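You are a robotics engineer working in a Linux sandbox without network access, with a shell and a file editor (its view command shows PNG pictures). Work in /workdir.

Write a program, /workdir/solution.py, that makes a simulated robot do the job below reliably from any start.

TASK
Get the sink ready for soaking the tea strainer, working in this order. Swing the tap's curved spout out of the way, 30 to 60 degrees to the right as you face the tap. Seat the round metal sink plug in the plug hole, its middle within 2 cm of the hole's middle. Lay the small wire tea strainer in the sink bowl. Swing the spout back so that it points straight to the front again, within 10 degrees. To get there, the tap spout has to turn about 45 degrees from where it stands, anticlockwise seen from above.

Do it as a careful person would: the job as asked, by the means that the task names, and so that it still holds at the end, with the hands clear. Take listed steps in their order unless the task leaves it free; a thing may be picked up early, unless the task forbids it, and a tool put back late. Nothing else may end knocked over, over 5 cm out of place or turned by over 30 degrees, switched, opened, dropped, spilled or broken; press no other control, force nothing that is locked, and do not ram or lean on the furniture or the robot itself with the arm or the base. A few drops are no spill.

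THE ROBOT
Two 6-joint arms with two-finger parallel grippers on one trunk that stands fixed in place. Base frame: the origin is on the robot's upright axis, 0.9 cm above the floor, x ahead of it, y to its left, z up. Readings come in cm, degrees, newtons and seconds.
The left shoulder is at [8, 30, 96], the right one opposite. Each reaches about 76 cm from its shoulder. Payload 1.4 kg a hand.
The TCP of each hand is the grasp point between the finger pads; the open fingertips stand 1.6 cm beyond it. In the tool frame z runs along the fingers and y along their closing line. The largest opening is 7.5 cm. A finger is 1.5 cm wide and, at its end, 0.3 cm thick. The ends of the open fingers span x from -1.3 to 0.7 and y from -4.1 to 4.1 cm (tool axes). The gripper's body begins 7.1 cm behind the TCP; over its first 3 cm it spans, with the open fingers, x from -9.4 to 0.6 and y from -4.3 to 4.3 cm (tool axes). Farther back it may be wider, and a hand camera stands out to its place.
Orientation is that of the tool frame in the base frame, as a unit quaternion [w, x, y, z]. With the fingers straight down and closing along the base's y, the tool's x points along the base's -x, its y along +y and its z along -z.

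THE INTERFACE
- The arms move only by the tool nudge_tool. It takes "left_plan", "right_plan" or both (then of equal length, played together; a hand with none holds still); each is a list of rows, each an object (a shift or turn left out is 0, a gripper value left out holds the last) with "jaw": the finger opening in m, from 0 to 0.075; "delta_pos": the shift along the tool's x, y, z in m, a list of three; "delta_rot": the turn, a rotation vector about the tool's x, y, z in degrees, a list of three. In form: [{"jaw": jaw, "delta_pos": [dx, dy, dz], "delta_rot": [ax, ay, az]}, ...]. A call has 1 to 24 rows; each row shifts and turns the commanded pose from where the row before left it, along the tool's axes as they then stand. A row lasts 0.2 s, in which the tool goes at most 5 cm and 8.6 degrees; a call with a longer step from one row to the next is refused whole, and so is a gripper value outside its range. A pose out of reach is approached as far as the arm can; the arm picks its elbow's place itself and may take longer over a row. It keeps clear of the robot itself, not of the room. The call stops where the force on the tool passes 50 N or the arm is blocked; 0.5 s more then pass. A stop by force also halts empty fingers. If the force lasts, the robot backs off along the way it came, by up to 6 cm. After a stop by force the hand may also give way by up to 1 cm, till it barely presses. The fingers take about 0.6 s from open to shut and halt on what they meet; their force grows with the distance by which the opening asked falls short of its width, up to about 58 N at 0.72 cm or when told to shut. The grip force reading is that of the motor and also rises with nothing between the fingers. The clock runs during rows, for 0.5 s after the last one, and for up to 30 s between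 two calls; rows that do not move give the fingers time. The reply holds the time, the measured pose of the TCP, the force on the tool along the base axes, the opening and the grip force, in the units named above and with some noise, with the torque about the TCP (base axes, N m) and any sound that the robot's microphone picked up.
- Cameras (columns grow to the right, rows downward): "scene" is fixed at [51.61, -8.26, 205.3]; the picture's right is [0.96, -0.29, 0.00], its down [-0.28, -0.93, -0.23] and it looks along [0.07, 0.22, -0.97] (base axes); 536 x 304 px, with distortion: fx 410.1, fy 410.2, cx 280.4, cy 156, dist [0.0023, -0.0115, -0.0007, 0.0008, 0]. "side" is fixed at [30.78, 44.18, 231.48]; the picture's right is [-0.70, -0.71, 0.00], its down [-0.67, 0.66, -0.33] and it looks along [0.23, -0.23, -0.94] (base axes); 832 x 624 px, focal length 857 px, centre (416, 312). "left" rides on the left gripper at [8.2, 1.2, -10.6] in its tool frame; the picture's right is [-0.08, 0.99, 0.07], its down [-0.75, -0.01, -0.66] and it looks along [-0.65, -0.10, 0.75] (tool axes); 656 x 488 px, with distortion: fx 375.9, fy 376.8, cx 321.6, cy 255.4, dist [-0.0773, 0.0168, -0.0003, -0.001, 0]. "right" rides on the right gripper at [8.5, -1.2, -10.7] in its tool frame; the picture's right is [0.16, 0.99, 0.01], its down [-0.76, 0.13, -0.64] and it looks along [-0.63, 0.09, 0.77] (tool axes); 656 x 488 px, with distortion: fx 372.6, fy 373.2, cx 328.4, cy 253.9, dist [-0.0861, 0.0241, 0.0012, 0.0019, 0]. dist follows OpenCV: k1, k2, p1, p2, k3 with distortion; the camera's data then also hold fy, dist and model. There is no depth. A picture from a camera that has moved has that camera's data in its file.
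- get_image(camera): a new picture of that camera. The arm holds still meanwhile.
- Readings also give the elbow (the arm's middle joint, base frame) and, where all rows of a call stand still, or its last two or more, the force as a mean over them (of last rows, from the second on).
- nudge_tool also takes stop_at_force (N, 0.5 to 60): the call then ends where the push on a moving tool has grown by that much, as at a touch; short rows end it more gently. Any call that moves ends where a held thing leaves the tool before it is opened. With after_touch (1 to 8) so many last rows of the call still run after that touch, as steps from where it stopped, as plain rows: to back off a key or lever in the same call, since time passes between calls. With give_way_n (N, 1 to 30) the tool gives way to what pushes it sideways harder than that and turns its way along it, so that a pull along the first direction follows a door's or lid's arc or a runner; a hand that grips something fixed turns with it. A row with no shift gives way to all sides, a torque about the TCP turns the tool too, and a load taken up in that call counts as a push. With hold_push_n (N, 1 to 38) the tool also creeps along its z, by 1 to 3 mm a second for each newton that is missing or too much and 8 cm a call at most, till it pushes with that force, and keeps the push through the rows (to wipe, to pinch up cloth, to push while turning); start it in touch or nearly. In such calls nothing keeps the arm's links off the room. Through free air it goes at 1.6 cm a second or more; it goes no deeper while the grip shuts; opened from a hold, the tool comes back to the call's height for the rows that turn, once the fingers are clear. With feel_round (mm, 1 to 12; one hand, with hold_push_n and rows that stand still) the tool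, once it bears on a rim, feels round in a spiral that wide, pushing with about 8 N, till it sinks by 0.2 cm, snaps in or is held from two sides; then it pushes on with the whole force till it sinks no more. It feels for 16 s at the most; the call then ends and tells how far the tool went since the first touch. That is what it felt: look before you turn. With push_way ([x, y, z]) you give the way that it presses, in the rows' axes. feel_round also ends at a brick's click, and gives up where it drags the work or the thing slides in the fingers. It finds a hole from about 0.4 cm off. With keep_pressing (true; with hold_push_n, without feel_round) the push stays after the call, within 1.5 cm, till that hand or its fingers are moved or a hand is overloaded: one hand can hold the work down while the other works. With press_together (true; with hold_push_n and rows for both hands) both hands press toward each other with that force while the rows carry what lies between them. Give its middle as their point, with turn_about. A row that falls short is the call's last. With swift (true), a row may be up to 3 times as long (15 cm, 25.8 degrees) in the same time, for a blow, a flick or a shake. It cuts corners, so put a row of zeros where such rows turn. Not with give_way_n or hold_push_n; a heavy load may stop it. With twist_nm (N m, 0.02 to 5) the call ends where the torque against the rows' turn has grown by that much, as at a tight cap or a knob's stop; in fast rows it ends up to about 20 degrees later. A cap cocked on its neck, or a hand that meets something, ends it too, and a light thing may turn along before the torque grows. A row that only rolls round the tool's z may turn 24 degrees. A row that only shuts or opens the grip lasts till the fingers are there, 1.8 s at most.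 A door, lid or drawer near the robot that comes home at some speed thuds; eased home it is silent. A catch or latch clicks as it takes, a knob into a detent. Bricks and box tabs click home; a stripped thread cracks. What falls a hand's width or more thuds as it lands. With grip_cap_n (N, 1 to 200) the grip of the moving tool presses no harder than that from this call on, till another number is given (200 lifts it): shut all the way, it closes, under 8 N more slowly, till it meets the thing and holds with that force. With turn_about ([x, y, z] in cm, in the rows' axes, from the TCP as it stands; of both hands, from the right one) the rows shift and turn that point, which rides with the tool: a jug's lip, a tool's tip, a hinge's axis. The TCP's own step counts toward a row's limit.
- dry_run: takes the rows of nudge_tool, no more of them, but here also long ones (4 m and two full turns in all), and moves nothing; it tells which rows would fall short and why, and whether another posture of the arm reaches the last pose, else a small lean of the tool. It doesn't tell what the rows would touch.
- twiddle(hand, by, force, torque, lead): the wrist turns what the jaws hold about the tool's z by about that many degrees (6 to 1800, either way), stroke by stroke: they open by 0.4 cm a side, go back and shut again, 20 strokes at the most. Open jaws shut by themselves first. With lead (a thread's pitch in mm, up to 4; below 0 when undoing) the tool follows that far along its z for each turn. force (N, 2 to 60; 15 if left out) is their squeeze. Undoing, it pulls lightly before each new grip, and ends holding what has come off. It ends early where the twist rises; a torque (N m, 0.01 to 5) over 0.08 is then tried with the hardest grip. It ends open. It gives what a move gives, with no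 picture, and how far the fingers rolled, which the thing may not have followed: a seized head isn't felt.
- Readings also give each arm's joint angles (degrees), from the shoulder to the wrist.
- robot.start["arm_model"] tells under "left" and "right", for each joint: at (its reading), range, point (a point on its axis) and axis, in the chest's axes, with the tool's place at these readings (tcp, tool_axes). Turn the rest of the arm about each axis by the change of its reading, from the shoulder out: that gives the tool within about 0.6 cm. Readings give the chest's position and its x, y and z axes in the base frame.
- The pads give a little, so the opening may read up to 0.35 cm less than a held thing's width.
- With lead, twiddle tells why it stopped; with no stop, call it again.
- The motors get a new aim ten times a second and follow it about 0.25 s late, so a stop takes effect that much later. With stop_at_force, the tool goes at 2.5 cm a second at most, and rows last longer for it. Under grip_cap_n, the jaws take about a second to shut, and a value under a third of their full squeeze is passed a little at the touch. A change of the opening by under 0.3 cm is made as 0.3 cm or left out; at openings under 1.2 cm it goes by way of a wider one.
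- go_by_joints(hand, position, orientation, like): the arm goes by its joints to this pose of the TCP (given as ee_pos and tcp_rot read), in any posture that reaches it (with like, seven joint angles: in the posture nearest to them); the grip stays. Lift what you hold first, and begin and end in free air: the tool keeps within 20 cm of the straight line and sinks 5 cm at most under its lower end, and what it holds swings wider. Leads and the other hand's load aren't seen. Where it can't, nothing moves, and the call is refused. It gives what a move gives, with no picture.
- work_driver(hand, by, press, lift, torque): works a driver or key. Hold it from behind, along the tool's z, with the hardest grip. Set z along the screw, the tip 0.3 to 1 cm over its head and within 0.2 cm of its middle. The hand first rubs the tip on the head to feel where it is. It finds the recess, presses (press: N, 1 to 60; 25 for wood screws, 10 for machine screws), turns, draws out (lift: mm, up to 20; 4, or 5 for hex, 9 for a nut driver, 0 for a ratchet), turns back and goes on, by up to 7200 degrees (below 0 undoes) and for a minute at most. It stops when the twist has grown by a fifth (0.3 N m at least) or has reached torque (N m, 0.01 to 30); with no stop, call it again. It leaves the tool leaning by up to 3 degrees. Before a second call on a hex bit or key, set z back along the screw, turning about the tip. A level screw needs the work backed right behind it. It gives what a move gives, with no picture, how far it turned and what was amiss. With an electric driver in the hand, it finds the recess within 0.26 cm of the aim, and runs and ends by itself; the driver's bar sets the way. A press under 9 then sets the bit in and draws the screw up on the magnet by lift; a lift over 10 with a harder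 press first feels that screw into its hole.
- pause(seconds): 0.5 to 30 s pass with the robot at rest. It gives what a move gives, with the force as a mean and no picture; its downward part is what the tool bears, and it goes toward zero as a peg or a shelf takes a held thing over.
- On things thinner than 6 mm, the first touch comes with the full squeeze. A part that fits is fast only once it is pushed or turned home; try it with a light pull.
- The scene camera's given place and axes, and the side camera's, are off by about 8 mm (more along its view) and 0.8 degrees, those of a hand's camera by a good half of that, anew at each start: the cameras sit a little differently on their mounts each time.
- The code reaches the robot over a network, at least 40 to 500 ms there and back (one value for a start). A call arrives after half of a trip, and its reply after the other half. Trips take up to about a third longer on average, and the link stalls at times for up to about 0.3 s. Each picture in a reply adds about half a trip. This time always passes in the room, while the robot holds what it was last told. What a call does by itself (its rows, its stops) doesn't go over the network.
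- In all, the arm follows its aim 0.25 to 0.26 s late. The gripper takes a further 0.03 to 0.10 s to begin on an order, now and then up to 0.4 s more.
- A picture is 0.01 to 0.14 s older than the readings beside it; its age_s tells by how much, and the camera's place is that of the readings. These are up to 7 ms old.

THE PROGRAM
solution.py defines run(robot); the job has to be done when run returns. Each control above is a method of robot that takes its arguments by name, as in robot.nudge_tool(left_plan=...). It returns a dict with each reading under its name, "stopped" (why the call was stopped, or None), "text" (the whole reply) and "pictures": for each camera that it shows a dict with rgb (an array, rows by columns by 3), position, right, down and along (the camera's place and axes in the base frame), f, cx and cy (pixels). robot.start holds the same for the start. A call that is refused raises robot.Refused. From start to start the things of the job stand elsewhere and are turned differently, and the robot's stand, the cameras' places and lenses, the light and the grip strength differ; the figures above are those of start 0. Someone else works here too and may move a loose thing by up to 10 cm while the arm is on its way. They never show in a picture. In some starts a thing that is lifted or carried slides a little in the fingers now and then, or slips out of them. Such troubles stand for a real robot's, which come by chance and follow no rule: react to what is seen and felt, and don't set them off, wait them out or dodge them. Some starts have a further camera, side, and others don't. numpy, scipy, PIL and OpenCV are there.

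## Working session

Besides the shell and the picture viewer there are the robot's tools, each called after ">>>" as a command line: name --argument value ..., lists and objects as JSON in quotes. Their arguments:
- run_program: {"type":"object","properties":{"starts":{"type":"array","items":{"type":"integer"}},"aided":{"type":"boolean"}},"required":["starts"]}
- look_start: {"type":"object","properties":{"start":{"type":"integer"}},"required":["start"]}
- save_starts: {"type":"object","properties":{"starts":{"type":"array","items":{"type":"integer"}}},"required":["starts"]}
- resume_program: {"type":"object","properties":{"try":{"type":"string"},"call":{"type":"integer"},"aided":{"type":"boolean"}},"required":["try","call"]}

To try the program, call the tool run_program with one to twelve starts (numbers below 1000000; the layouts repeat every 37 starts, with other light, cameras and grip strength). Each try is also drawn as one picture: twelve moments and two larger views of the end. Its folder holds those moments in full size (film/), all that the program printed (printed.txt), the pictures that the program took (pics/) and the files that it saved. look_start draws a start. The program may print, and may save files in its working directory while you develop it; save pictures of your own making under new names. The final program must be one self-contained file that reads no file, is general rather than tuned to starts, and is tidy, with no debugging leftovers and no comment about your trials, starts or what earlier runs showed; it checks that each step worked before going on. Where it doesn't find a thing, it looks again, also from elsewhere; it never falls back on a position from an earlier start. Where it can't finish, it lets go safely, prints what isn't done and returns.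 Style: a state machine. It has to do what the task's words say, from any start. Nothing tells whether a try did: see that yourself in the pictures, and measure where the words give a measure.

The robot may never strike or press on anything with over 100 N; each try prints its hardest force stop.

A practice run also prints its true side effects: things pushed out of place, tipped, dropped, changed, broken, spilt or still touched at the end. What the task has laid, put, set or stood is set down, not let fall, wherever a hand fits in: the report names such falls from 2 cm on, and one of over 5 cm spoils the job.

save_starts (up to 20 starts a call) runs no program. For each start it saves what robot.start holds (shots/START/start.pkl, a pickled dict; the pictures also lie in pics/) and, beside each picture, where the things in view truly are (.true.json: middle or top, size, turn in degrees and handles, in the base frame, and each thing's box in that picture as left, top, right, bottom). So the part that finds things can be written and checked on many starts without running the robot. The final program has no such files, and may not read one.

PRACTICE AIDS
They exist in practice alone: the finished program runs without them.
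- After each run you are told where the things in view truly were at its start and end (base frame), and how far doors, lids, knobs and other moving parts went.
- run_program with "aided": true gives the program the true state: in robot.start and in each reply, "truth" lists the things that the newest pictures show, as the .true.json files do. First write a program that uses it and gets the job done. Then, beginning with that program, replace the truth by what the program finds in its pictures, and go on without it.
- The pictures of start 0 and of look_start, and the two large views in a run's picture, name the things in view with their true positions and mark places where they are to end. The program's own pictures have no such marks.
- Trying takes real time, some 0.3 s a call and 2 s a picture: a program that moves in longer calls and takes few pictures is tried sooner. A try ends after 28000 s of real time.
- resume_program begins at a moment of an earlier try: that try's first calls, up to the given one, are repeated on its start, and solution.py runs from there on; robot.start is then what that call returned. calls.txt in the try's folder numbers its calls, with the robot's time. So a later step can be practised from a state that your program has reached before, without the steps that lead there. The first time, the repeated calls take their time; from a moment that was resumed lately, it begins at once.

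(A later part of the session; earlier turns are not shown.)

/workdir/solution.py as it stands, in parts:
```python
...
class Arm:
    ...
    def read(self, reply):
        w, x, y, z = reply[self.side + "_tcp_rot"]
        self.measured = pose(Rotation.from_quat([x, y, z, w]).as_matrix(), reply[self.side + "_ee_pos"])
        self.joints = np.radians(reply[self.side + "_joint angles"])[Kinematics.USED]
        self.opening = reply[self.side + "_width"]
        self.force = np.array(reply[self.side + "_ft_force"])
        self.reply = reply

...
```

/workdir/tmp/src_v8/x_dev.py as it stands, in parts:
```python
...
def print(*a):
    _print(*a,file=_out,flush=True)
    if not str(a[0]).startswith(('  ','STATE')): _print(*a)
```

View /workdir/tmp/end3059.png

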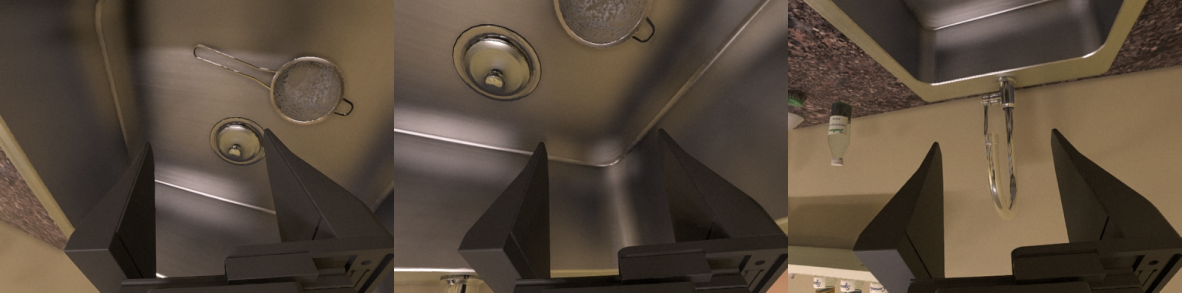

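>>> run_program --starts '[3061,3062,3063,3064,3065,3066,3067,3068,3069,3070,3071,3072]'

```text
start 3061: the program ran to its end; ended at 282 s after 89 calls; force stops 0; side effects: none; picture: runs/058_start3061/film.png
truly, at the start (base frame, cm): tap spout middle [79.1, 29.7, 117.4], turned to 0.0 degrees (shut 0.0, open 60.0); plug middle [70.5, 36.0, 74.5], turned -105.0 degrees; kitchen sink plug hole top [66.4, 28.2, 73.2], turned -83.0 degrees; tea strainer middle [60.6, -10.9, 92.5], turned 109.0 degrees; sink bowl inside top [63.5, 27.8, 73.2], turned -83.0 degrees; sponge middle [47.4, -24.9, 91.8]; dish brush middle [65.7, -33.8, 92.2], turned -15.0 degrees; tap lever middle [87.5, 24.7, 97.4], turned to 0.0 degrees (shut 0.0, open 40.0); top sink unit drawer middle [66.0, -50.4, 77.8], slid to 0.0 (shut 0.0, open 47.5)
truly, at the end (base frame, cm): tap spout middle [79.1, 29.5, 117.4], turned to 1.5 degrees (shut 0.0, open 60.0); plug middle [66.7, 28.1, 74.6], turned -123.0 degrees; kitchen sink plug hole top [66.4, 28.2, 73.2], turned -83.0 degrees; tea strainer middle [67.1, 42.3, 75.6], turned -149.0 degrees; sink bowl inside top [63.5, 27.8, 73.2], turned -83.0 degrees; sponge middle [47.4, -24.9, 91.8]
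truly, parts that move: tap spout turns from 0 (shut) to 60 (open) degrees: 0 at the start, -1.6 to 46.9 on the way, 1.5 at the end; tap lever turns from 0 (shut) to 40 (open) degrees: 0 at the start, 0 to 0 on the way, 0 at the end; top sink unit drawer slides from 0 (shut) to 475 (open) mm: 0 at the start, 0 to 0 on the way, 0 at the end
Done.

start 3062: the program ran to its end; ended at 299 s after 107 calls; force stops 0; side effects: none; picture: runs/058_start3062/film.png
truly, at the start (base frame, cm): tap spout middle [81.3, 17.6, 118.2], turned to 0.0 degrees (shut 0.0, open 60.0); plug middle [75.5, 25.4, 75.4], turned -99.0 degrees; kitchen sink plug hole top [68.6, 18.6, 74.0], turned -95.0 degrees; tea strainer middle [62.6, -14.7, 93.4], turned -141.0 degrees; sink bowl inside top [65.6, 18.9, 74.0], turned -95.0 degrees; sponge middle [42.6, -23.0, 92.6]; dish cloth middle [48.2, -68.0, 91.1], its own corners [[32.9, -52.0, 91.1], [32.3, -82.3, 91.1], [62.7, -83.4, 91.1], [63.2, -53.1, 91.1]], 100% lying open; dish brush middle [55.0, -45.2, 93.0], turned -1.0 degrees; top sink unit drawer middle [52.6, -58.3, 78.7], slid to 0.0 (shut 0.0, open 47.5)
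truly, at the end (base frame, cm): tap spout middle [81.3, 17.5, 118.2], turned to 1.0 degrees (shut 0.0, open 60.0); plug middle [68.6, 18.8, 75.4], turned -148.0 degrees; kitchen sink plug hole top [68.6, 18.6, 74.0], turned -95.0 degrees; tea strainer middle [57.3, 17.7, 76.4], turned -94.0 degrees; sink bowl inside top [65.6, 18.9, 74.0], turned -95.0 degrees; sponge middle [42.6, -23.0, 92.6]; dish brush middle [55.0, -45.2, 93.0], turned -1.0 degrees
truly, parts that move: tap spout turns from 0 (shut) to 60 (open) degrees: 0 at the start, -1.1 to 45.9 on the way, 1 at the end; top sink unit drawer slides from 0 (shut) to 475 (open) mm: 0 at the start, 0 to 0 on the way, 0 at the end; tap lever turns from 0 (shut) to 40 (open) degrees: 0 at the start, 0 to 0 on the way, 0 at the end
Done.

start 3063: the program ran to its end; ended at 248 s after 85 calls; force stops 0; side effects: none; picture: runs/058_start3063/film.png
truly, at the start (base frame, cm): tap spout middle [77.1, 14.7, 118.6], turned to 0.0 degrees (shut 0.0, open 60.0); plug middle [60.1, 17.9, 75.7], turned -65.0 degrees; kitchen sink plug hole top [64.4, 14.7, 74.3], turned -90.0 degrees; tea strainer middle [64.3, -19.3, 93.8], turned -120.0 degrees; sink bowl inside top [61.4, 14.7, 74.3], turned -90.0 degrees; sponge middle [48.4, -31.4, 93.0]; dish brush middle [50.4, -42.7, 93.3], turned 38.0 degrees; dish cloth middle [51.3, -73.4, 91.4], its own corners [[34.7, -58.7, 91.4], [36.7, -88.9, 91.4], [67.0, -87.5, 91.4], [65.1, -57.3, 91.4]], 100% lying open; top sink unit drawer middle [54.8, -63.4, 79.0], slid to 0.0 (shut 0.0, open 47.5)
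truly, at the end (base frame, cm): tap spout middle [77.1, 14.6, 118.6], turned to 1.1 degrees (shut 0.0, open 60.0); plug middle [64.9, 14.0, 75.7], turned -34.0 degrees; kitchen sink plug hole top [64.4, 14.7, 74.3], turned -90.0 degrees; tea strainer middle [63.3, 1.7, 76.7], turned -159.0 degrees; sink bowl inside top [61.4, 14.7, 74.3], turned -90.0 degrees; sponge middle [48.4, -31.4, 93.0]; dish brush middle [50.4, -42.7, 93.3], turned 38.0 degrees
truly, parts that move: tap spout turns from 0 (shut) to 60 (open) degrees: 0 at the start, 0 to 43 on the way, 1.1 at the end; top sink unit drawer slides from 0 (shut) to 475 (open) mm: 0 at the start, 0 to 0 on the way, 0 at the end; tap lever turns from 0 (shut) to 40 (open) degrees: 0 at the start, 0 to 0 on the way, 0 at the end
Setback in find_strainer: the right hand does not see the sink
Done.

start 3064: the program ran to its end; ended at 310 s after 111 calls; force stops 0; side effects: none; picture: runs/058_start3064/film.png
truly, at the start (base frame, cm): tap spout middle [80.3, 20.4, 119.0], turned to 0.0 degrees (shut 0.0, open 60.0); plug middle [64.6, 24.8, 76.1], turned 8.0 degrees; kitchen sink plug hole top [67.6, 19.7, 74.8], turned -87.0 degrees; tea strainer middle [65.6, -21.5, 94.1], turned -96.0 degrees; sink bowl inside top [64.6, 19.5, 74.8], turned -87.0 degrees; sponge middle [47.7, -30.9, 93.4]; dish brush middle [64.8, -40.1, 93.7], turned -55.0 degrees; top sink unit drawer middle [62.1, -58.8, 79.4], slid to 0.0 (shut 0.0, open 47.5); tap lever middle [88.4, 14.8, 99.0], turned to 0.0 degrees (shut 0.0, open 40.0); dish cloth middle [59.1, -68.9, 91.8], its own corners [[41.7, -55.1, 91.9], [45.3, -85.2, 91.9], [75.5, -82.2, 91.9], [72.0, -52.2, 91.9]], 100% lying open
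truly, at the end (base frame, cm): tap spout middle [80.3, 20.1, 119.0], turned to 1.7 degrees (shut 0.0, open 60.0); plug middle [68.0, 19.7, 76.1], turned 57.0 degrees; kitchen sink plug hole top [67.6, 19.7, 74.8], turned -87.0 degrees; tea strainer middle [58.4, 24.9, 77.1], turned 73.0 degrees; sink bowl inside top [64.6, 19.5, 74.8], turned -87.0 degrees; sponge middle [47.7, -30.9, 93.4]
truly, parts that move: tap spout turns from 0 (shut) to 60 (open) degrees: 0 at the start, -0.6 to 45.1 on the way, 1.7 at the end; top sink unit drawer slides from 0 (shut) to 475 (open) mm: 0 at the start, 0 to 0 on the way, 0 at the end; tap lever turns from 0 (shut) to 40 (open) degrees: 0 at the start, 0 to 0 on the way, 0 at the end; right sink unit sink cupboard door turns from 0 (shut) to 94 (open) degrees: 0 at the start, 0 to 0 on the way, 0 at the end
Setback in take_plug: the plug does not show where it was
Done.

start 3065: the program ran to its end; ended at 251 s after 84 calls; force stops 0; side effects: none; picture: runs/058_start3065/film.png
truly, at the start (base frame, cm): tap spout middle [78.7, 14.4, 119.1], turned to 0.0 degrees (shut 0.0, open 60.0); plug middle [68.2, 27.8, 76.2], turned 151.0 degrees; kitchen sink plug hole top [66.0, 14.7, 74.9], turned -91.0 degrees; tea strainer middle [56.1, -19.3, 94.2], turned 26.0 degrees; sink bowl inside top [63.0, 14.8, 74.9], turned -91.0 degrees; sponge middle [43.1, -28.7, 93.5]; dish brush middle [47.6, -44.7, 93.9], turned 21.0 degrees; dish cloth middle [50.4, -72.9, 92.0], its own corners [[34.2, -57.7, 92.0], [35.3, -88.0, 92.0], [65.7, -87.4, 92.0], [64.6, -57.2, 92.0]], 100% lying open; top sink unit drawer middle [54.2, -63.0, 79.5], slid to 0.0 (shut 0.0, open 47.5)
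truly, at the end (base frame, cm): tap spout middle [78.7, 13.9, 119.1], turned to 3.5 degrees (shut 0.0, open 60.0); plug middle [65.6, 14.8, 76.2], turned 127.0 degrees; kitchen sink plug hole top [66.0, 14.7, 74.9], turned -91.0 degrees; tea strainer middle [57.0, 7.7, 77.3], turned 89.0 degrees; sink bowl inside top [63.0, 14.8, 74.9], turned -91.0 degrees; sponge middle [43.1, -28.7, 93.5]; dish brush middle [47.6, -44.7, 93.9], turned 21.0 degrees
truly, parts that move: tap spout turns from 0 (shut) to 60 (open) degrees: 0 at the start, -0.3 to 46.1 on the way, 3.5 at the end; top sink unit drawer slides from 0 (shut) to 475 (open) mm: 0 at the start, 0 to 0 on the way, 0 at the end; tap lever turns from 0 (shut) to 40 (open) degrees: 0 at the start, 0 to 0 on the way, 0 at the end; right sink unit sink cupboard door turns from 0 (shut) to 94 (open) degrees: 0 at the start, 0 to 0 on the way, 0 at the end; left sink unit sink cupboard door turns from 0 (shut) to 94 (open) degrees: 0 at the start, 0 to 0 on the way, 0 at the end
Done.

start 3066: the program ran to its end; ended at 275 s after 96 calls; force stops 0; side effects: none; picture: runs/058_start3066/film.png
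truly, at the start (base frame, cm): tap spout middle [78.2, 16.6, 117.6], turned to 0.0 degrees (shut 0.0, open 60.0); plug middle [63.1, 26.7, 74.7], turned 29.0 degrees; kitchen sink plug hole top [65.5, 16.6, 73.4], turned -90.0 degrees; tea strainer middle [65.6, -27.7, 92.7], turned 21.0 degrees; sink bowl inside top [62.5, 16.6, 73.4], turned -90.0 degrees; sponge middle [48.4, -29.0, 92.0]; dish brush middle [51.9, -41.4, 92.3], turned 5.0 degrees; dish cloth middle [51.9, -71.4, 90.4], its own corners [[35.4, -56.6, 90.4], [37.2, -86.8, 90.5], [67.6, -85.6, 90.4], [65.7, -55.4, 90.4]], 100% lying open; top sink unit drawer middle [55.5, -61.4, 78.0], slid to 0.0 (shut 0.0, open 47.5)
truly, at the end (base frame, cm): tap spout middle [78.2, 16.3, 117.6], turned to 1.9 degrees (shut 0.0, open 60.0); plug middle [65.7, 16.7, 74.7], turned 114.0 degrees; kitchen sink plug hole top [65.5, 16.6, 73.4], turned -90.0 degrees; tea strainer middle [60.8, 2.7, 75.7], turned 25.0 degrees; sink bowl inside top [62.5, 16.6, 73.4], turned -90.0 degrees; sponge middle [48.4, -29.0, 92.0]; dish brush middle [51.9, -41.4, 92.3], turned 5.0 degrees
truly, parts that move: tap spout turns from 0 (shut) to 60 (open) degrees: 0 at the start, -0.3 to 45.8 on the way, 1.9 at the end; top sink unit drawer slides from 0 (shut) to 475 (open) mm: 0 at the start, 0 to 0 on the way, 0 at the end; tap lever turns from 0 (shut) to 40 (open) degrees: 0 at the start, 0 to 0 on the way, 0 at the end; right sink unit sink cupboard door turns from 0 (shut) to 94 (open) degrees: 0 at the start, 0 to 0 on the way, 0 at the end
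Setback in take_plug: the plug does not show where it was
Done.

start 3067: the program ran to its end; ended at 283 s after 100 calls; force stops 0; side effects: none; picture: runs/058_start3067/film.png
truly, at the start (base frame, cm): tap spout middle [78.4, 29.4, 119.0], turned to 0.0 degrees (shut 0.0, open 60.0); plug middle [59.5, 41.5, 76.1], turned -43.0 degrees; kitchen sink plug hole top [65.7, 28.9, 74.8], turned -88.0 degrees; tea strainer middle [62.9, -5.0, 94.2], turned -4.0 degrees; sink bowl inside top [62.7, 28.8, 74.8], turned -88.0 degrees; sponge middle [49.7, -25.7, 93.4]; dish cloth middle [55.7, -59.6, 91.9], its own corners [[38.5, -45.5, 91.9], [41.5, -75.6, 91.9], [71.8, -73.1, 91.9], [68.8, -43.0, 91.9]], 100% lying open; dish brush middle [56.8, -35.1, 93.8], turned 37.0 degrees; top sink unit drawer middle [58.8, -49.5, 79.5], slid to 0.0 (shut 0.0, open 47.5)
truly, at the end (base frame, cm): tap spout middle [78.4, 29.0, 119.0], turned to 2.4 degrees (shut 0.0, open 60.0); plug middle [65.5, 28.7, 76.3], turned -108.0 degrees; kitchen sink plug hole top [65.7, 28.9, 74.8], turned -88.0 degrees; tea strainer middle [54.8, 24.8, 77.2], turned -88.0 degrees; sink bowl inside top [62.7, 28.8, 74.8], turned -88.0 degrees; sponge middle [49.7, -25.7, 93.4]; dish brush middle [56.8, -35.1, 93.8], turned 37.0 degrees
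truly, parts that move: tap spout turns from 0 (shut) to 60 (open) degrees: 0 at the start, 0 to 45.5 on the way, 2.4 at the end; top sink unit drawer slides from 0 (shut) to 475 (open) mm: 0 at the start, 0 to 0 on the way, 0 at the end; tap lever turns from 0 (shut) to 40 (open) degrees: 0 at the start, 0 to 0 on the way, 0 at the end; left sink unit sink cupboard door turns from 0 (shut) to 94 (open) degrees: 0 at the start, 0 to 0 on the way, 0 at the end
Done.

start 3068: the program ran to its end; ended at 271 s after 92 calls; force stops 0; side effects: none; picture: runs/058_start3068/film.png
truly, at the start (base frame, cm): tap spout middle [81.1, 4.0, 118.6], turned to 0.0 degrees (shut 0.0, open 60.0); plug middle [67.4, 20.7, 75.7], turned -148.0 degrees; kitchen sink plug hole top [68.4, 5.5, 74.4], turned -97.0 degrees; tea strainer middle [50.3, -26.6, 93.8], turned 152.0 degrees; sink bowl inside top [65.5, 5.8, 74.4], turned -97.0 degrees; sponge middle [40.1, -39.5, 93.0]; dish brush middle [42.4, -53.9, 93.4], turned 36.0 degrees; dish cloth middle [44.6, -80.3, 91.5], its own corners [[29.9, -63.7, 91.5], [28.2, -93.9, 91.5], [58.5, -96.2, 91.5], [60.2, -66.0, 91.5]], 100% lying open; top sink unit drawer middle [49.3, -70.8, 79.1], slid to 0.0 (shut 0.0, open 47.5)
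truly, at the end (base frame, cm): tap spout middle [81.0, 3.7, 118.6], turned to 1.8 degrees (shut 0.0, open 60.0); plug middle [68.2, 5.8, 75.8], turned 159.0 degrees; kitchen sink plug hole top [68.4, 5.5, 74.4], turned -97.0 degrees; tea strainer middle [66.0, -7.4, 76.8], turned -178.0 degrees; sink bowl inside top [65.5, 5.8, 74.4], turned -97.0 degrees; sponge middle [40.1, -39.5, 93.0]; dish brush middle [42.4, -53.9, 93.4], turned 36.0 degrees
truly, parts that move: tap spout turns from 0 (shut) to 60 (open) degrees: 0 at the start, -0.1 to 42.3 on the way, 1.8 at the end; top sink unit drawer slides from 0 (shut) to 475 (open) mm: 0 at the start, 0 to 0 on the way, 0 at the end; tap lever turns from 0 (shut) to 40 (open) degrees: 0 at the start, 0 to 0 on the way, 0 at the end
Done.

start 3069: the program ran to its end; ended at 373 s after 127 calls; force stops 0; side effects: none; picture: runs/058_start3069/film.png
truly, at the start (base frame, cm): tap spout middle [77.7, 37.5, 118.8], turned to 0.0 degrees (shut 0.0, open 60.0); plug middle [49.2, 54.0, 75.9], turned 12.0 degrees; kitchen sink plug hole top [65.0, 37.7, 74.6], turned -91.0 degrees; tea strainer middle [65.0, 2.6, 93.9], turned 151.0 degrees; sink bowl inside top [62.0, 37.7, 74.6], turned -91.0 degrees; dish cloth middle [50.3, -50.1, 91.7], its own corners [[33.9, -35.1, 91.7], [35.3, -65.4, 91.7], [65.7, -64.5, 91.7], [64.3, -34.3, 91.7]], 100% lying open; top sink unit drawer middle [54.0, -40.2, 79.2], slid to 0.0 (shut 0.0, open 47.5); sponge middle [46.0, -9.8, 93.2]
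truly, at the end (base frame, cm): tap spout middle [77.7, 37.2, 118.8], turned to 2.1 degrees (shut 0.0, open 60.0); plug middle [64.6, 37.8, 76.1], turned -144.0 degrees; kitchen sink plug hole top [65.0, 37.7, 74.6], turned -91.0 degrees; tea strainer middle [54.3, 47.3, 77.0], turned -113.0 degrees; sink bowl inside top [62.0, 37.7, 74.6], turned -91.0 degrees; sponge middle [46.0, -9.8, 93.2]; dish brush middle [57.3, -20.1, 93.6], turned 22.0 degrees; dish cloth middle [50.3, -50.1, 91.7], its own corners [[33.9, -35.1, 91.7], [35.3, -65.4, 91.7], [65.7, -64.5, 91.7], [64.3, -34.3, 91.7]], 100% lying open
truly, parts that move: tap spout turns from 0 (shut) to 60 (open) degrees: 0 at the start, -0.4 to 43.8 on the way, 2.1 at the end; top sink unit drawer slides from 0 (shut) to 475 (open) mm: 0 at the start, 0 to 0 on the way, 0 at the end; tap lever turns from 0 (shut) to 40 (open) degrees: 0 at the start, 0 to 0 on the way, 0 at the end; left sink unit sink cupboard door turns from 0 (shut) to 94 (open) degrees: 0 at the start, 0 to 0 on the way, 0 at the end; second sink unit drawer slides from 0 (shut) to 475 (open) mm: 0 at the start, 0 to 0 on the way, 0 at the end
Setback in take_strainer: the strainer does not show where it was
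Setback in take_strainer: the fingers missed the strainer
Setback in take_strainer: the strainer does not show where it was
Done.

start 3070: the program ran to its end; ended at 325 s after 114 calls; force stops 0; side effects: none; picture: runs/058_start3070/film.png
truly, at the start (base frame, cm): tap spout middle [77.3, 23.7, 118.0], turned to 0.0 degrees (shut 0.0, open 60.0); plug middle [59.5, 37.4, 75.2], turned 66.0 degrees; kitchen sink plug hole top [64.7, 22.5, 73.8], turned -84.0 degrees; tea strainer middle [64.4, -19.6, 93.2], turned 79.0 degrees; sink bowl inside top [61.7, 22.2, 73.8], turned -84.0 degrees; sponge middle [54.3, -28.4, 92.4]; dish brush middle [62.8, -41.0, 92.8], turned 6.0 degrees; tap lever middle [85.7, 18.6, 98.0], turned to 0.0 degrees (shut 0.0, open 40.0); top sink unit drawer middle [62.5, -56.1, 78.5], slid to 0.0 (shut 0.0, open 47.5); dish cloth middle [59.9, -66.4, 90.9], its own corners [[42.0, -53.3, 90.9], [46.8, -83.2, 90.9], [76.9, -79.0, 90.9], [72.1, -49.1, 90.9]], 100% lying open
truly, at the end (base frame, cm): tap spout middle [77.4, 23.5, 118.0], turned to 1.7 degrees (shut 0.0, open 60.0); plug middle [64.4, 22.5, 75.3], turned -24.0 degrees; kitchen sink plug hole top [64.7, 22.5, 73.8], turned -84.0 degrees; tea strainer middle [54.1, 15.7, 76.2], turned -85.0 degrees; sink bowl inside top [61.7, 22.2, 73.8], turned -84.0 degrees; sponge middle [54.3, -28.4, 92.4]
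truly, parts that move: tap spout turns from 0 (shut) to 60 (open) degrees: 0 at the start, -1 to 47.9 on the way, 1.7 at the end; tap lever turns from 0 (shut) to 40 (open) degrees: 0 at the start, 0 to 0 on the way, 0 at the end; top sink unit drawer slides from 0 (shut) to 475 (open) mm: 0 at the start, 0 to 0 on the way, 0 at the end; left sink unit sink cupboard door turns from 0 (shut) to 94 (open) degrees: 0 at the start, 0 to 0 on the way, 0 at the end
Done.

start 3071: the program ran to its end; ended at 342 s after 117 calls; force stops 0; side effects: none; picture: runs/058_start3071/film.png
truly, at the start (base frame, cm): tap spout middle [77.9, 24.0, 117.3], turned to 0.0 degrees (shut 0.0, open 60.0); plug middle [70.9, 13.2, 74.5], turned -78.0 degrees; kitchen sink plug hole top [65.2, 23.5, 73.1], turned -88.0 degrees; tea strainer middle [64.6, -8.2, 92.5], turned 19.0 degrees; sink bowl inside top [62.2, 23.3, 73.1], turned -88.0 degrees; sponge middle [44.1, -25.6, 91.7]; dish cloth middle [55.4, -65.0, 90.2], its own corners [[38.2, -50.9, 90.2], [41.3, -81.1, 90.2], [71.6, -78.5, 90.2], [68.5, -48.4, 90.2]], 100% lying open; dish brush middle [62.7, -38.2, 92.1], turned 24.0 degrees; top sink unit drawer middle [58.5, -54.9, 77.8], slid to 0.0 (shut 0.0, open 47.5)
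truly, at the end (base frame, cm): tap spout middle [77.9, 23.8, 117.3], turned to 1.1 degrees (shut 0.0, open 60.0); plug middle [65.3, 23.3, 74.6], turned -9.0 degrees; kitchen sink plug hole top [65.2, 23.5, 73.1], turned -88.0 degrees; tea strainer middle [53.3, 23.3, 75.5], turned -78.0 degrees; sink bowl inside top [62.2, 23.3, 73.1], turned -88.0 degrees; sponge middle [44.1, -25.6, 91.7]
truly, parts that move: tap spout turns from 0 (shut) to 60 (open) degrees: 0 at the start, -1 to 44.5 on the way, 1.1 at the end; top sink unit drawer slides from 0 (shut) to 475 (open) mm: 0 at the start, 0 to 0 on the way, 0 at the end; tap lever turns from 0 (shut) to 40 (open) degrees: 0 at the start, 0 to 0 on the way, 0 at the end; left sink unit sink cupboard door turns from 0 (shut) to 94 (open) degrees: 0 at the start, 0 to 0 on the way, 0 at the end; right sink unit sink cupboard door turns from 0 (shut) to 94 (open) degrees: 0 at the start, 0 to 0 on the way, 0 at the end
Setback in take_plug: the plug does not show where it was
Done.

start 3072: the program ran to its end; ended at 248 s after 86 calls; force stops 0; side effects: none; picture: runs/058_start3072/film.png
truly, at the start (base frame, cm): tap spout middle [76.9, 15.8, 118.8], turned to 0.0 degrees (shut 0.0, open 60.0); plug middle [49.3, 21.9, 75.9], turned 74.0 degrees; kitchen sink plug hole top [64.2, 16.0, 74.6], turned -91.0 degrees; tea strainer middle [60.3, -27.0, 93.9], turned -76.0 degrees; sink bowl inside top [61.2, 16.0, 74.6], turned -91.0 degrees; sponge middle [44.7, -38.6, 93.2]; dish brush middle [56.0, -47.5, 93.5], turned 0.0 degrees; dish cloth middle [49.3, -71.8, 91.6], its own corners [[33.0, -56.8, 91.6], [34.3, -87.0, 91.7], [64.7, -86.2, 91.6], [63.4, -56.0, 91.6]],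 100% lying open; top sink unit drawer middle [53.0, -61.8, 79.2], slid to 0.0 (shut 0.0, open 47.5)
truly, at the end (base frame, cm): tap spout middle [76.9, 15.4, 118.8], turned to 2.7 degrees (shut 0.0, open 60.0); plug middle [64.5, 16.1, 75.9], turned -124.0 degrees; kitchen sink plug hole top [64.2, 16.0, 74.6], turned -91.0 degrees; tea strainer middle [59.4, 7.8, 76.9], turned -26.0 degrees; sink bowl inside top [61.2, 16.0, 74.6], turned -91.0 degrees; sponge middle [44.7, -38.6, 93.2]
truly, parts that move: tap spout turns from 0 (shut) to 60 (open) degrees: 0 at the start, -0.3 to 45.2 on the way, 2.7 at the end; top sink unit drawer slides from 0 (shut) to 475 (open) mm: 0 at the start, 0 to 0 on the way, 0 at the end; tap lever turns from 0 (shut) to 40 (open) degrees: 0 at the start, 0 to 0 on the way, 0 at the end; left sink unit sink cupboard door turns from 0 (shut) to 94 (open) degrees: 0 at the start, 0 to 0 on the way, 0 at the end
Done.
```

```bash
cd /workdir; cmp solution.py tmp/clean_057.py && echo same
```

```text
same
```

>>> run_program --starts '[3073,3259,3075,3076,3077,3078,3079,3080,3081,3082,3083,3084]'

```text
start 3073: the program ran to its end; ended at 361 s after 130 calls; force stops 0; side effects: none; picture: runs/059_start3073/film.png
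truly, at the start (base frame, cm): tap spout middle [83.5, 25.3, 119.2], turned to 0.0 degrees (shut 0.0, open 60.0); plug middle [74.3, 26.3, 76.3], turned 71.0 degrees; kitchen sink plug hole top [70.8, 26.3, 75.0], turned -95.0 degrees; tea strainer middle [65.7, -11.3, 94.3], turned -34.0 degrees; sink bowl inside top [67.8, 26.6, 75.0], turned -95.0 degrees; dish cloth middle [50.1, -60.2, 92.1], its own corners [[34.8, -44.2, 92.1], [34.2, -74.4, 92.1], [64.5, -75.7, 92.1], [65.2, -45.4, 92.1]], 100% lying open; dish brush middle [52.0, -31.3, 94.0], turned 36.0 degrees; sponge middle [45.7, -17.5, 93.6]; top sink unit drawer middle [54.5, -50.6, 79.6], slid to 0.0 (shut 0.0, open 47.5)
truly, at the end (base frame, cm): tap spout middle [83.4, 25.0, 119.2], turned to 2.1 degrees (shut 0.0, open 60.0); plug middle [71.4, 26.4, 76.3], turned 123.0 degrees; kitchen sink plug hole top [70.8, 26.3, 75.0], turned -95.0 degrees; tea strainer middle [59.5, 28.7, 77.4], turned 86.0 degrees; sink bowl inside top [67.8, 26.6, 75.0], turned -95.0 degrees; sponge middle [45.7, -17.5, 93.6]; dish brush middle [52.0, -31.3, 94.0], turned 36.0 degrees
truly, parts that move: tap spout turns from 0 (shut) to 60 (open) degrees: 0 at the start, -0.8 to 46.2 on the way, 2.1 at the end; top sink unit drawer slides from 0 (shut) to 475 (open) mm: 0 at the start, 0 to 0 on the way, 0 at the end; tap lever turns from 0 (shut) to 40 (open) degrees: 0 at the start, 0 to 0 on the way, 0 at the end
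Done.

start 3259: the program ran to its end; ended at 347 s after 124 calls; force stops 0; side effects: none; picture: runs/059_start3259/film.png
truly, at the start (base frame, cm): tap spout middle [75.1, -56.3, 117.6], turned to 0.0 degrees (shut 0.0, open 60.0); plug middle [79.6, -33.9, 74.7], turned 170.0 degrees; kitchen sink plug hole top [66.7, -46.6, 73.4], turned -139.0 degrees; tea strainer middle [32.2, -72.9, 92.7], turned -98.0 degrees; sink bowl inside top [64.8, -44.4, 73.4], turned -139.0 degrees; sponge middle [16.8, -68.8, 92.0]; dish brush middle [10.2, -81.0, 92.4], turned -55.0 degrees; washing-up liquid bottle middle [35.2, -88.0, 100.3], turned 172.0 degrees; bottle cap middle [35.2, -88.0, 109.7], turned 172.0 degrees
truly, at the end (base frame, cm): tap spout middle [74.7, -56.6, 117.6], turned to 3.7 degrees (shut 0.0, open 60.0); plug middle [66.6, -46.7, 74.7], turned -135.0 degrees; kitchen sink plug hole top [66.7, -46.6, 73.4], turned -139.0 degrees; tea strainer middle [57.4, -56.1, 75.8], turned -59.0 degrees; sink bowl inside top [64.8, -44.4, 73.4], turned -139.0 degrees
truly, parts that move: tap spout turns from 0 (shut) to 60 (open) degrees: 0 at the start, -0.9 to 40.7 on the way, 3.7 at the end; tap lever turns from 0 (shut) to 40 (open) degrees: 0 at the start, 0 to 0 on the way, 0 at the end; left sink unit sink cupboard door turns from 0 (shut) to 94 (open) degrees: 0 at the start, 0 to 0 on the way, 0 at the end; right sink unit sink cupboard door turns from 0 (shut) to 94 (open) degrees: 0 at the start, 0 to 0 on the way, 0 at the end
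Done.

start 3075: the program ran to its end; ended at 251 s after 89 calls; force stops 0; side effects: none; picture: runs/059_start3075/film.png
truly, at the start (base frame, cm): tap spout middle [81.1, 29.2, 118.2], turned to 0.0 degrees (shut 0.0, open 60.0); plug middle [73.5, 35.3, 75.3], turned -30.0 degrees; kitchen sink plug hole top [68.4, 28.2, 74.0], turned -85.0 degrees; tea strainer middle [68.1, -5.4, 93.3], turned 107.0 degrees; sink bowl inside top [65.5, 27.9, 74.0], turned -85.0 degrees; sponge middle [45.9, -19.7, 92.6]; dish brush middle [67.2, -34.1, 92.9], turned -3.0 degrees; top sink unit drawer middle [65.2, -50.4, 78.6], slid to 0.0 (shut 0.0, open 47.5); tap lever middle [89.4, 24.0, 98.2], turned to 0.0 degrees (shut 0.0, open 40.0); dish cloth middle [62.6, -60.7, 91.0], its own corners [[44.8, -47.4, 91.1], [49.2, -77.3, 91.1], [79.4, -73.4, 91.1], [74.9, -43.5, 91.1]], 100% lying open
truly, at the end (base frame, cm): tap spout middle [81.1, 29.0, 118.2], turned to 2.1 degrees (shut 0.0, open 60.0); plug middle [68.4, 28.0, 75.3], turned -72.0 degrees; kitchen sink plug hole top [68.4, 28.2, 74.0], turned -85.0 degrees; tea strainer middle [67.6, 38.3, 76.3], turned -179.0 degrees; sink bowl inside top [65.5, 27.9, 74.0], turned -85.0 degrees; sponge middle [45.9, -19.7, 92.6]
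truly, parts that move: tap spout turns from 0 (shut) to 60 (open) degrees: 0 at the start, 0 to 42.3 on the way, 2.1 at the end; top sink unit drawer slides from 0 (shut) to 475 (open) mm: 0 at the start, 0 to 0 on the way, 0 at the end; tap lever turns from 0 (shut) to 40 (open) degrees: 0 at the start, 0 to 0 on the way, 0 at the end
Done.

start 3076: the program ran to its end; ended at 257 s after 79 calls; force stops 0; side effects: none; picture: runs/059_start3076/film.png
truly, at the start (base frame, cm): tap spout middle [40.6, 86.4, 119.0], turned to 0.0 degrees (shut 0.0, open 60.0); plug middle [22.3, 82.3, 76.1], turned -57.0 degrees; kitchen sink plug hole top [32.5, 76.6, 74.8], turned -39.0 degrees; tea strainer middle [50.6, 40.8, 94.2], turned -117.0 degrees; sink bowl inside top [30.6, 74.2, 74.8], turned -39.0 degrees; sponge middle [58.8, 30.8, 93.4]; dish brush middle [69.8, 26.3, 93.8], turned 70.0 degrees
truly, at the end (base frame, cm): tap spout middle [40.8, 86.2, 119.0], turned to 2.3 degrees (shut 0.0, open 60.0); plug middle [32.6, 76.5, 76.1], turned -69.0 degrees; kitchen sink plug hole top [32.5, 76.6, 74.8], turned -39.0 degrees; tea strainer middle [25.2, 68.3, 77.2], turned -39.0 degrees; sink bowl inside top [30.6, 74.2, 74.8], turned -39.0 degrees; sponge middle [58.8, 30.8, 93.4]
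truly, parts that move: tap spout turns from 0 (shut) to 60 (open) degrees: 0 at the start, -0.4 to 45.4 on the way, 2.3 at the end; tap lever turns from 0 (shut) to 40 (open) degrees: 0 at the start, 0 to 0 on the way, 0 at the end; left sink unit sink cupboard door turns from 0 (shut) to 94 (open) degrees: 0 at the start, 0 to 0 on the way, 0 at the end; top sink unit drawer slides from 0 (shut) to 475 (open) mm: 0 at the start, 0 to 0 on the way, 0 at the end; right sink unit sink cupboard door turns from 0 (shut) to 94 (open) degrees: 0 at the start, 0 to 0 on the way, 0 at the end
Done.

start 3077: the program ran to its end; ended at 268 s after 88 calls; force stops 0; side effects: none; picture: runs/059_start3077/film.png
truly, at the start (base frame, cm): tap spout middle [80.2, 17.0, 118.1], turned to 0.0 degrees (shut 0.0, open 60.0); plug middle [65.5, 24.2, 75.2], turned -22.0 degrees; kitchen sink plug hole top [67.5, 17.1, 73.8], turned -91.0 degrees; tea strainer middle [59.6, -26.6, 93.2], turned 100.0 degrees; sink bowl inside top [64.5, 17.1, 73.8], turned -91.0 degrees; sponge middle [42.4, -35.2, 92.5]; dish brush middle [56.9, -47.4, 92.8], turned 8.0 degrees; dish cloth middle [53.3, -70.8, 90.9], its own corners [[36.8, -55.9, 90.9], [38.4, -86.1, 91.0], [68.8, -85.1, 90.9], [67.2, -54.9, 90.9]], 100% lying open; top sink unit drawer middle [56.9, -60.8, 78.5], slid to 0.0 (shut 0.0, open 47.5)
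truly, at the end (base frame, cm): tap spout middle [80.2, 16.8, 118.1], turned to 1.2 degrees (shut 0.0, open 60.0); plug middle [67.1, 17.3, 75.2], turned -88.0 degrees; kitchen sink plug hole top [67.5, 17.1, 73.8], turned -91.0 degrees; tea strainer middle [59.9, 9.2, 76.2], turned 119.0 degrees; sink bowl inside top [64.5, 17.1, 73.8], turned -91.0 degrees; sponge middle [42.4, -35.2, 92.5]
truly, parts that move: tap spout turns from 0 (shut) to 60 (open) degrees: 0 at the start, -0.2 to 44.4 on the way, 1.2 at the end; top sink unit drawer slides from 0 (shut) to 475 (open) mm: 0 at the start, 0 to 0 on the way, 0 at the end; tap lever turns from 0 (shut) to 40 (open) degrees: 0 at the start, 0 to 0 on the way, 0 at the end; right sink unit sink cupboard door turns from 0 (shut) to 94 (open) degrees: 0 at the start, 0 to 0 on the way, 0 at the end
Done.

start 3078: the program ran to its end; ended at 238 s after 83 calls; force stops 0; side effects: none; picture: runs/059_start3078/film.png
truly, at the start (base frame, cm): tap spout middle [62.6, 70.2, 117.8], turned to 0.0 degrees (shut 0.0, open 60.0); plug middle [56.4, 59.4, 74.9], turned 174.0 degrees; kitchen sink plug hole top [52.9, 62.0, 73.6], turned -50.0 degrees; tea strainer middle [72.6, 24.2, 93.0], turned 130.0 degrees; sink bowl inside top [50.6, 60.0, 73.6], turned -50.0 degrees; sponge middle [66.7, 13.7, 92.2]
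truly, at the end (base frame, cm): tap spout middle [62.6, 70.2, 117.8], turned to -0.0 degrees (shut 0.0, open 60.0); plug middle [53.2, 62.3, 75.1], turned 143.0 degrees; kitchen sink plug hole top [52.9, 62.0, 73.6], turned -50.0 degrees; tea strainer middle [43.7, 72.1, 76.0], turned -128.0 degrees; sink bowl inside top [50.6, 60.0, 73.6], turned -50.0 degrees
truly, parts that move: tap spout turns from 0 (shut) to 60 (open) degrees: 0 at the start, -0.7 to 45 on the way, -0 at the end; tap lever turns from 0 (shut) to 40 (open) degrees: 0 at the start, 0 to 0 on the way, 0 at the end; top sink unit drawer slides from 0 (shut) to 475 (open) mm: 0 at the start, 0 to 0 on the way, 0 at the end; left sink unit sink cupboard door turns from 0 (shut) to 94 (open) degrees: 0 at the start, 0 to 0 on the way, 0 at the end
Done.

start 3079: the program ran to its end; ended at 304 s after 102 calls; force stops 0; side effects: none; picture: runs/059_start3079/film.png
truly, at the start (base frame, cm): tap spout middle [77.9, 18.4, 119.2], turned to 0.0 degrees (shut 0.0, open 60.0); plug middle [51.8, 27.3, 76.3], turned 57.0 degrees; kitchen sink plug hole top [65.2, 17.5, 75.0], turned -86.0 degrees; tea strainer middle [54.4, -14.0, 94.3], turned -4.0 degrees; sink bowl inside top [62.2, 17.2, 75.0], turned -86.0 degrees; sponge middle [44.7, -27.8, 93.6]; dish brush middle [56.7, -46.6, 93.9], turned 33.0 degrees; dish cloth middle [58.4, -71.3, 92.0], its own corners [[40.7, -57.8, 92.1], [44.8, -87.8, 92.1], [75.0, -84.3, 92.1], [70.9, -54.3, 92.1]], 100% lying open
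truly, at the end (base frame, cm): tap spout middle [77.9, 18.3, 119.2], turned to 1.0 degrees (shut 0.0, open 60.0); plug middle [65.2, 18.0, 76.3], turned -165.0 degrees; kitchen sink plug hole top [65.2, 17.5, 75.0], turned -86.0 degrees; tea strainer middle [60.8, 4.6, 77.3], turned 26.0 degrees; sink bowl inside top [62.2, 17.2, 75.0], turned -86.0 degrees; sponge middle [44.7, -27.8, 93.6]; dish brush middle [56.7, -46.6, 93.9], turned 33.0 degrees
truly, parts that move: tap spout turns from 0 (shut) to 60 (open) degrees: 0 at the start, -0.2 to 46.2 on the way, 1 at the end; tap lever turns from 0 (shut) to 40 (open) degrees: 0 at the start, 0 to 0 on the way, 0 at the end; left sink unit sink cupboard door turns from 0 (shut) to 94 (open) degrees: 0 at the start, 0 to 0 on the way, 0 at the end
Setback in take_plug: the plug does not show where it was
Setback in find_strainer: the right hand does not see the sink
Done.

start 3080: the program ran to its end; ended at 282 s after 99 calls; force stops 0; side effects: none; picture: runs/059_start3080/film.png
truly, at the start (base frame, cm): tap spout middle [79.8, 24.1, 118.7], turned to 0.0 degrees (shut 0.0, open 60.0); plug middle [75.7, 32.0, 75.8], turned -153.0 degrees; kitchen sink plug hole top [67.1, 24.7, 74.5], turned -93.0 degrees; tea strainer middle [60.2, -13.9, 93.8], turned -52.0 degrees; sink bowl inside top [64.1, 24.9, 74.5], turned -93.0 degrees; sponge middle [39.7, -23.4, 93.1]; dish cloth middle [49.3, -62.5, 91.5], its own corners [[33.4, -46.9, 91.5], [33.8, -77.2, 91.6], [64.2, -77.4, 91.5], [63.8, -47.2, 91.5]], 100% lying open; dish brush middle [56.6, -34.8, 93.4], turned -2.0 degrees; top sink unit drawer middle [53.3, -52.7, 79.1], slid to 0.0 (shut 0.0, open 47.5)
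truly, at the end (base frame, cm): tap spout middle [79.8, 24.0, 118.7], turned to 0.7 degrees (shut 0.0, open 60.0); plug middle [66.9, 25.2, 75.9], turned 149.0 degrees; kitchen sink plug hole top [67.1, 24.7, 74.5], turned -93.0 degrees; tea strainer middle [55.9, 24.0, 76.8], turned -92.0 degrees; sink bowl inside top [64.1, 24.9, 74.5], turned -93.0 degrees; sponge middle [39.7, -23.4, 93.1]; dish brush middle [56.6, -34.8, 93.4], turned -2.0 degrees
truly, parts that move: tap spout turns from 0 (shut) to 60 (open) degrees: 0 at the start, -0.2 to 43.6 on the way, 0.7 at the end; top sink unit drawer slides from 0 (shut) to 475 (open) mm: 0 at the start, 0 to 0 on the way, 0 at the end; tap lever turns from 0 (shut) to 40 (open) degrees: 0 at the start, 0 to 0 on the way, 0 at the end
Setback in find_strainer: the right hand does not see the sink
Setback in take_strainer: the strainer does not show where it was
Done.

start 3081: the program ran to its end; ended at 279 s after 96 calls; force stops 0; side effects: none; picture: runs/059_start3081/film.png
truly, at the start (base frame, cm): tap spout middle [77.2, 15.9, 117.4], turned to 0.0 degrees (shut 0.0, open 60.0); plug middle [73.1, 23.3, 74.5], turned 101.0 degrees; kitchen sink plug hole top [64.5, 16.3, 73.1], turned -92.0 degrees; tea strainer middle [58.7, -23.0, 92.5], turned 131.0 degrees; sink bowl inside top [61.5, 16.4, 73.1], turned -92.0 degrees; sponge middle [38.6, -27.7, 91.8]; dish brush middle [54.5, -49.7, 92.1], turned 0.0 degrees; dish cloth middle [48.2, -71.2, 90.2], its own corners [[32.1, -55.9, 90.2], [33.0, -86.2, 90.2], [63.4, -85.9, 90.2], [62.5, -55.6, 90.2]], 100% lying open; top sink unit drawer middle [52.1, -61.3, 77.8], slid to 0.0 (shut 0.0, open 47.5)
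truly, at the end (base frame, cm): tap spout middle [77.2, 15.6, 117.4], turned to 1.9 degrees (shut 0.0, open 60.0); plug middle [64.6, 16.0, 74.6], turned 47.0 degrees; kitchen sink plug hole top [64.5, 16.3, 73.1], turned -92.0 degrees; tea strainer middle [61.7, 6.1, 75.5], turned -162.0 degrees; sink bowl inside top [61.5, 16.4, 73.1], turned -92.0 degrees; sponge middle [38.6, -27.7, 91.8]
truly, parts that move: tap spout turns from 0 (shut) to 60 (open) degrees: 0 at the start, -1.3 to 45.2 on the way, 1.9 at the end; top sink unit drawer slides from 0 (shut) to 475 (open) mm: 0 at the start, 0 to 0 on the way, 0 at the end; tap lever turns from 0 (shut) to 40 (open) degrees: 0 at the start, 0 to 0 on the way, 0 at the end; right sink unit sink cupboard door turns from 0 (shut) to 94 (open) degrees: 0 at the start, 0 to 0 on the way, 0 at the end
Setback in take_plug: the plug does not show where it was
Done.

start 3082: the program ran to its end; ended at 275 s after 85 calls; force stops 0; side effects: none; picture: runs/059_start3082/film.png
truly, at the start (base frame, cm): tap spout middle [76.6, 18.1, 118.7], turned to 0.0 degrees (shut 0.0, open 60.0); plug middle [64.4, 26.3, 75.8], turned -46.0 degrees; kitchen sink plug hole top [63.9, 17.8, 74.5], turned -89.0 degrees; tea strainer middle [63.4, -25.3, 93.8], turned -111.0 degrees; sink bowl inside top [60.9, 17.7, 74.5], turned -89.0 degrees; sponge middle [43.0, -27.6, 93.1]; dish brush middle [59.4, -42.9, 93.4], turned 9.0 degrees; dish cloth middle [52.4, -70.4, 91.5], its own corners [[35.5, -56.1, 91.6], [38.0, -86.2, 91.6], [68.3, -84.3, 91.6], [65.8, -54.1, 91.6]], 100% lying open; top sink unit drawer middle [55.7, -60.4, 79.1], slid to 0.0 (shut 0.0, open 47.5)
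truly, at the end (base frame, cm): tap spout middle [76.6, 17.6, 118.7], turned to 3.6 degrees (shut 0.0, open 60.0); plug middle [63.8, 17.6, 75.9], turned -16.0 degrees; kitchen sink plug hole top [63.9, 17.8, 74.5], turned -89.0 degrees; tea strainer middle [52.4, 13.7, 76.8], turned -108.0 degrees; sink bowl inside top [60.9, 17.7, 74.5], turned -89.0 degrees; sponge middle [43.0, -27.6, 93.1]
truly, parts that move: tap spout turns from 0 (shut) to 60 (open) degrees: 0 at the start, -0.2 to 44.7 on the way, 3.6 at the end; top sink unit drawer slides from 0 (shut) to 475 (open) mm: 0 at the start, 0 to 0 on the way, 0 at the end; tap lever turns from 0 (shut) to 40 (open) degrees: 0 at the start, 0 to 0 on the way, 0 at the end; right sink unit sink cupboard door turns from 0 (shut) to 94 (open) degrees: 0 at the start, 0 to 0 on the way, 0 at the end; left sink unit sink cupboard door turns from 0 (shut) to 94 (open) degrees: 0 at the start, 0 to 0 on the way, 0 at the end
Done.

start 3083: the program ran to its end; ended at 264 s after 86 calls; force stops 0; side effects: none; picture: runs/059_start3083/film.png
truly, at the start (base frame, cm): tap spout middle [79.1, 30.0, 119.0], turned to 0.0 degrees (shut 0.0, open 60.0); plug middle [55.5, 39.5, 76.1], turned 7.0 degrees; kitchen sink plug hole top [66.4, 29.4, 74.8], turned -88.0 degrees; tea strainer middle [62.1, -6.6, 94.2], turned 102.0 degrees; sink bowl inside top [63.4, 29.3, 74.8], turned -88.0 degrees; sponge middle [49.2, -22.7, 93.4]; dish cloth middle [56.8, -59.1, 91.9], its own corners [[39.6, -45.1, 91.9], [42.8, -75.2, 91.9], [73.1, -72.5, 91.9], [69.9, -42.5, 91.9]], 100% lying open; dish brush middle [60.3, -32.2, 93.8], turned 14.0 degrees; top sink unit drawer middle [59.9, -48.9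, 79.5], slid to 0.0 (shut 0.0, open 47.5)
truly, at the end (base frame, cm): tap spout middle [79.1, 29.8, 119.0], turned to 1.4 degrees (shut 0.0, open 60.0); plug middle [66.7, 29.2, 76.1], turned -88.0 degrees; kitchen sink plug hole top [66.4, 29.4, 74.8], turned -88.0 degrees; tea strainer middle [67.8, 42.6, 77.2], turned -168.0 degrees; sink bowl inside top [63.4, 29.3, 74.8], turned -88.0 degrees; sponge middle [49.2, -22.7, 93.4]; dish brush middle [60.3, -32.2, 93.8], turned 14.0 degrees
truly, parts that move: tap spout turns from 0 (shut) to 60 (open) degrees: 0 at the start, -0.2 to 44.9 on the way, 1.4 at the end; top sink unit drawer slides from 0 (shut) to 475 (open) mm: 0 at the start, 0 to 0 on the way, 0 at the end; tap lever turns from 0 (shut) to 40 (open) degrees: 0 at the start, 0 to 0 on the way, 0 at the end; left sink unit sink cupboard door turns from 0 (shut) to 94 (open) degrees: 0 at the start, 0 to 0 on the way, 0 at the end
Done.

start 3084: the program ran to its end; ended at 258 s after 89 calls; force stops 0; side effects: none; picture: runs/059_start3084/film.png
truly, at the start (base frame, cm): tap spout middle [78.2, 17.9, 118.0], turned to 0.0 degrees (shut 0.0, open 60.0); plug middle [66.9, 28.4, 75.1], turned -140.0 degrees; kitchen sink plug hole top [65.5, 17.5, 73.8], turned -88.0 degrees; tea strainer middle [64.9, -20.5, 93.1], turned -49.0 degrees; sink bowl inside top [62.5, 17.4, 73.8], turned -88.0 degrees; sponge middle [41.7, -30.0, 92.4]; dish brush middle [55.9, -47.8, 92.7], turned 18.0 degrees; dish cloth middle [54.6, -70.8, 90.8], its own corners [[37.6, -56.5, 90.8], [40.3, -86.7, 90.9], [70.6, -84.5, 90.8], [67.9, -54.4, 90.8]], 100% lying open; top sink unit drawer middle [57.8, -60.7, 78.4], slid to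 0.0 (shut 0.0, open 47.5)
truly, at the end (base frame, cm): tap spout middle [78.2, 17.6, 118.0], turned to 2.1 degrees (shut 0.0, open 60.0); plug middle [65.4, 17.5, 75.1], turned -147.0 degrees; kitchen sink plug hole top [65.5, 17.5, 73.8], turned -88.0 degrees; tea strainer middle [58.5, 8.1, 76.1], turned 15.0 degrees; sink bowl inside top [62.5, 17.4, 73.8], turned -88.0 degrees; sponge middle [41.7, -30.0, 92.4]
truly, parts that move: tap spout turns from 0 (shut) to 60 (open) degrees: 0 at the start, -0.2 to 44.8 on the way, 2.1 at the end; top sink unit drawer slides from 0 (shut) to 475 (open) mm: 0 at the start, 0 to 0 on the way, 0 at the end; tap lever turns from 0 (shut) to 40 (open) degrees: 0 at the start, 0 to 0 on the way, 0 at the end
Done.
```

```bash
cd /workdir; cmp solution.py tmp/clean_057.py && cmp solution.py runs/059_start3084/solution.py && echo "same file as tested"; cat runs/05[789]_*/printed.txt | sort | uniq -c; echo "tries with setbacks: $(grep -l Setback runs/05[789]_*/printed.txt | wc -l); not where it was: $(grep -l 'where it was' runs/05[789]_*/printed.txt | wc -l)"; grep -n -i "truth\|open(\|pickle\|imread\|imwrite\|np.load\|print(\|sleep\|layout\|trial\|debug\|todo" solution.py; python -m pyflakes solution.py 2>&1 | head; awk 'length>120' solution.py | wc -l; python - <<'E'
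import ast,re
s=open('solution.py').read(); t=ast.parse(s)
names={n.name for n in ast.walk(t) if isinstance(n,(ast.FunctionDef,ast.ClassDef))}|{n.id for n in ast.walk(t) if isinstance(n,ast.Name) and n.id.isupper()}
print('used once:',[n for n in names if len(re.findall(r'\b'+n+r'\b',s))<2 and n.upper() not in s])
E
grep -n "#" solution.py | cut -c1-125
```

```text
same file as tested
     36 Done.
      3 Setback in find_strainer: the right hand does not see the sink
      6 Setback in take_plug: the plug does not show where it was
      1 Setback in take_strainer: the fingers missed the strainer
      5 Setback in take_strainer: the strainer does not show where it was
tries with setbacks: 10; not where it was: 9
339:        def score(trials, soft, part):
340:            frames = place(trials)
341:            return (self.match(part, frames, soft) - 0.002 * ((trials / spread) ** 2).sum(1)
344:        trials = random.normal(0, spread, (200 * width, len(spread)))
350:            kept = trials[best_apart(trials / spread @ inverse(scatter).T, score(trials, soft, sparse), 1.5, width)]
352:            trials = np.r_[kept, (kept[:, None] + steps).reshape(-1, len(spread))]
353:        kept = trials[best_apart(trials / spread @ inverse(scatter).T, score(trials, 1, sparse), 2, 5)]
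521:    The readings differ from the truth by errors in the sink's pose (6), the joints (6) and the hand (6),
872:def best_apart(trials, scores, apart, count):
873:    """Indices of the best trials that differ from one another by at least apart in some parameter."""
877:        order = order[(np.abs(trials[order] - trials[order[0]]) >= apart).any(1)]
957:    trials = grid(np.arange(10, 85, 2), np.arange(-95, 96, 2), [usual_floor], np.radians(np.arange(-72, 73, 4)))
958:    facing = trials[:, 0] * np.cos(trials[:, 3]) + trials[:, 1] * np.sin(trials[:, 3])
959:    trials = trials[(facing > 45) & (facing < 95)]
960:    frames = level_pose(*trials.T)
964:    for rough in frames[best_apart(trials, scores, (5, 5, 1, 0.12), 10)]:
1074:        trials = grid((-0.25, 0, 0.25), (-0.25, 0, 0.25), [0], np.radians(np.arange(0, 360, 2.5))) + (*spot, 0)
1075:        frames = level_pose(*trials.T) @ lying
1078:        guesses += [(*trials[k], scores[k]) for k in best_apart(trials, scores, (9, 9, 9, 0.3), 3)]
1403:        print("Done." if state is State.DONE else "Not done: " + "; ".join(STEPS[self.steps_done:]) + ".")
1409:            print(f"Setback in {action.__name__}: {setback}")
python3.13: No module named pyflakes
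0
used once: []
22:# ---------------------------------------------------------------- geometry (cm, radians)
194:# ---------------------------------------------------------------- pictures
366:# ---------------------------------------------------------------- the sink unit's shape
367:# Sink frame: origin in the middle of the bowl's floor, x toward the tap, y to the left, z up.
467:# ---------------------------------------------------------------- moving
870:# ---------------------------------------------------------------- finding the fingers and the sink
986:# ---------------------------------------------------------------- finding the spout, the plug and the strainer
1122:# ---------------------------------------------------------------- choosing grips and places
1347:# ---------------------------------------------------------------- the job
1412:    # ------------------------------------------------------------ states
1492:    # ------------------------------------------------------------ the arms
1528:    # ------------------------------------------------------------ looking
1597:    # ------------------------------------------------------------ handling
```

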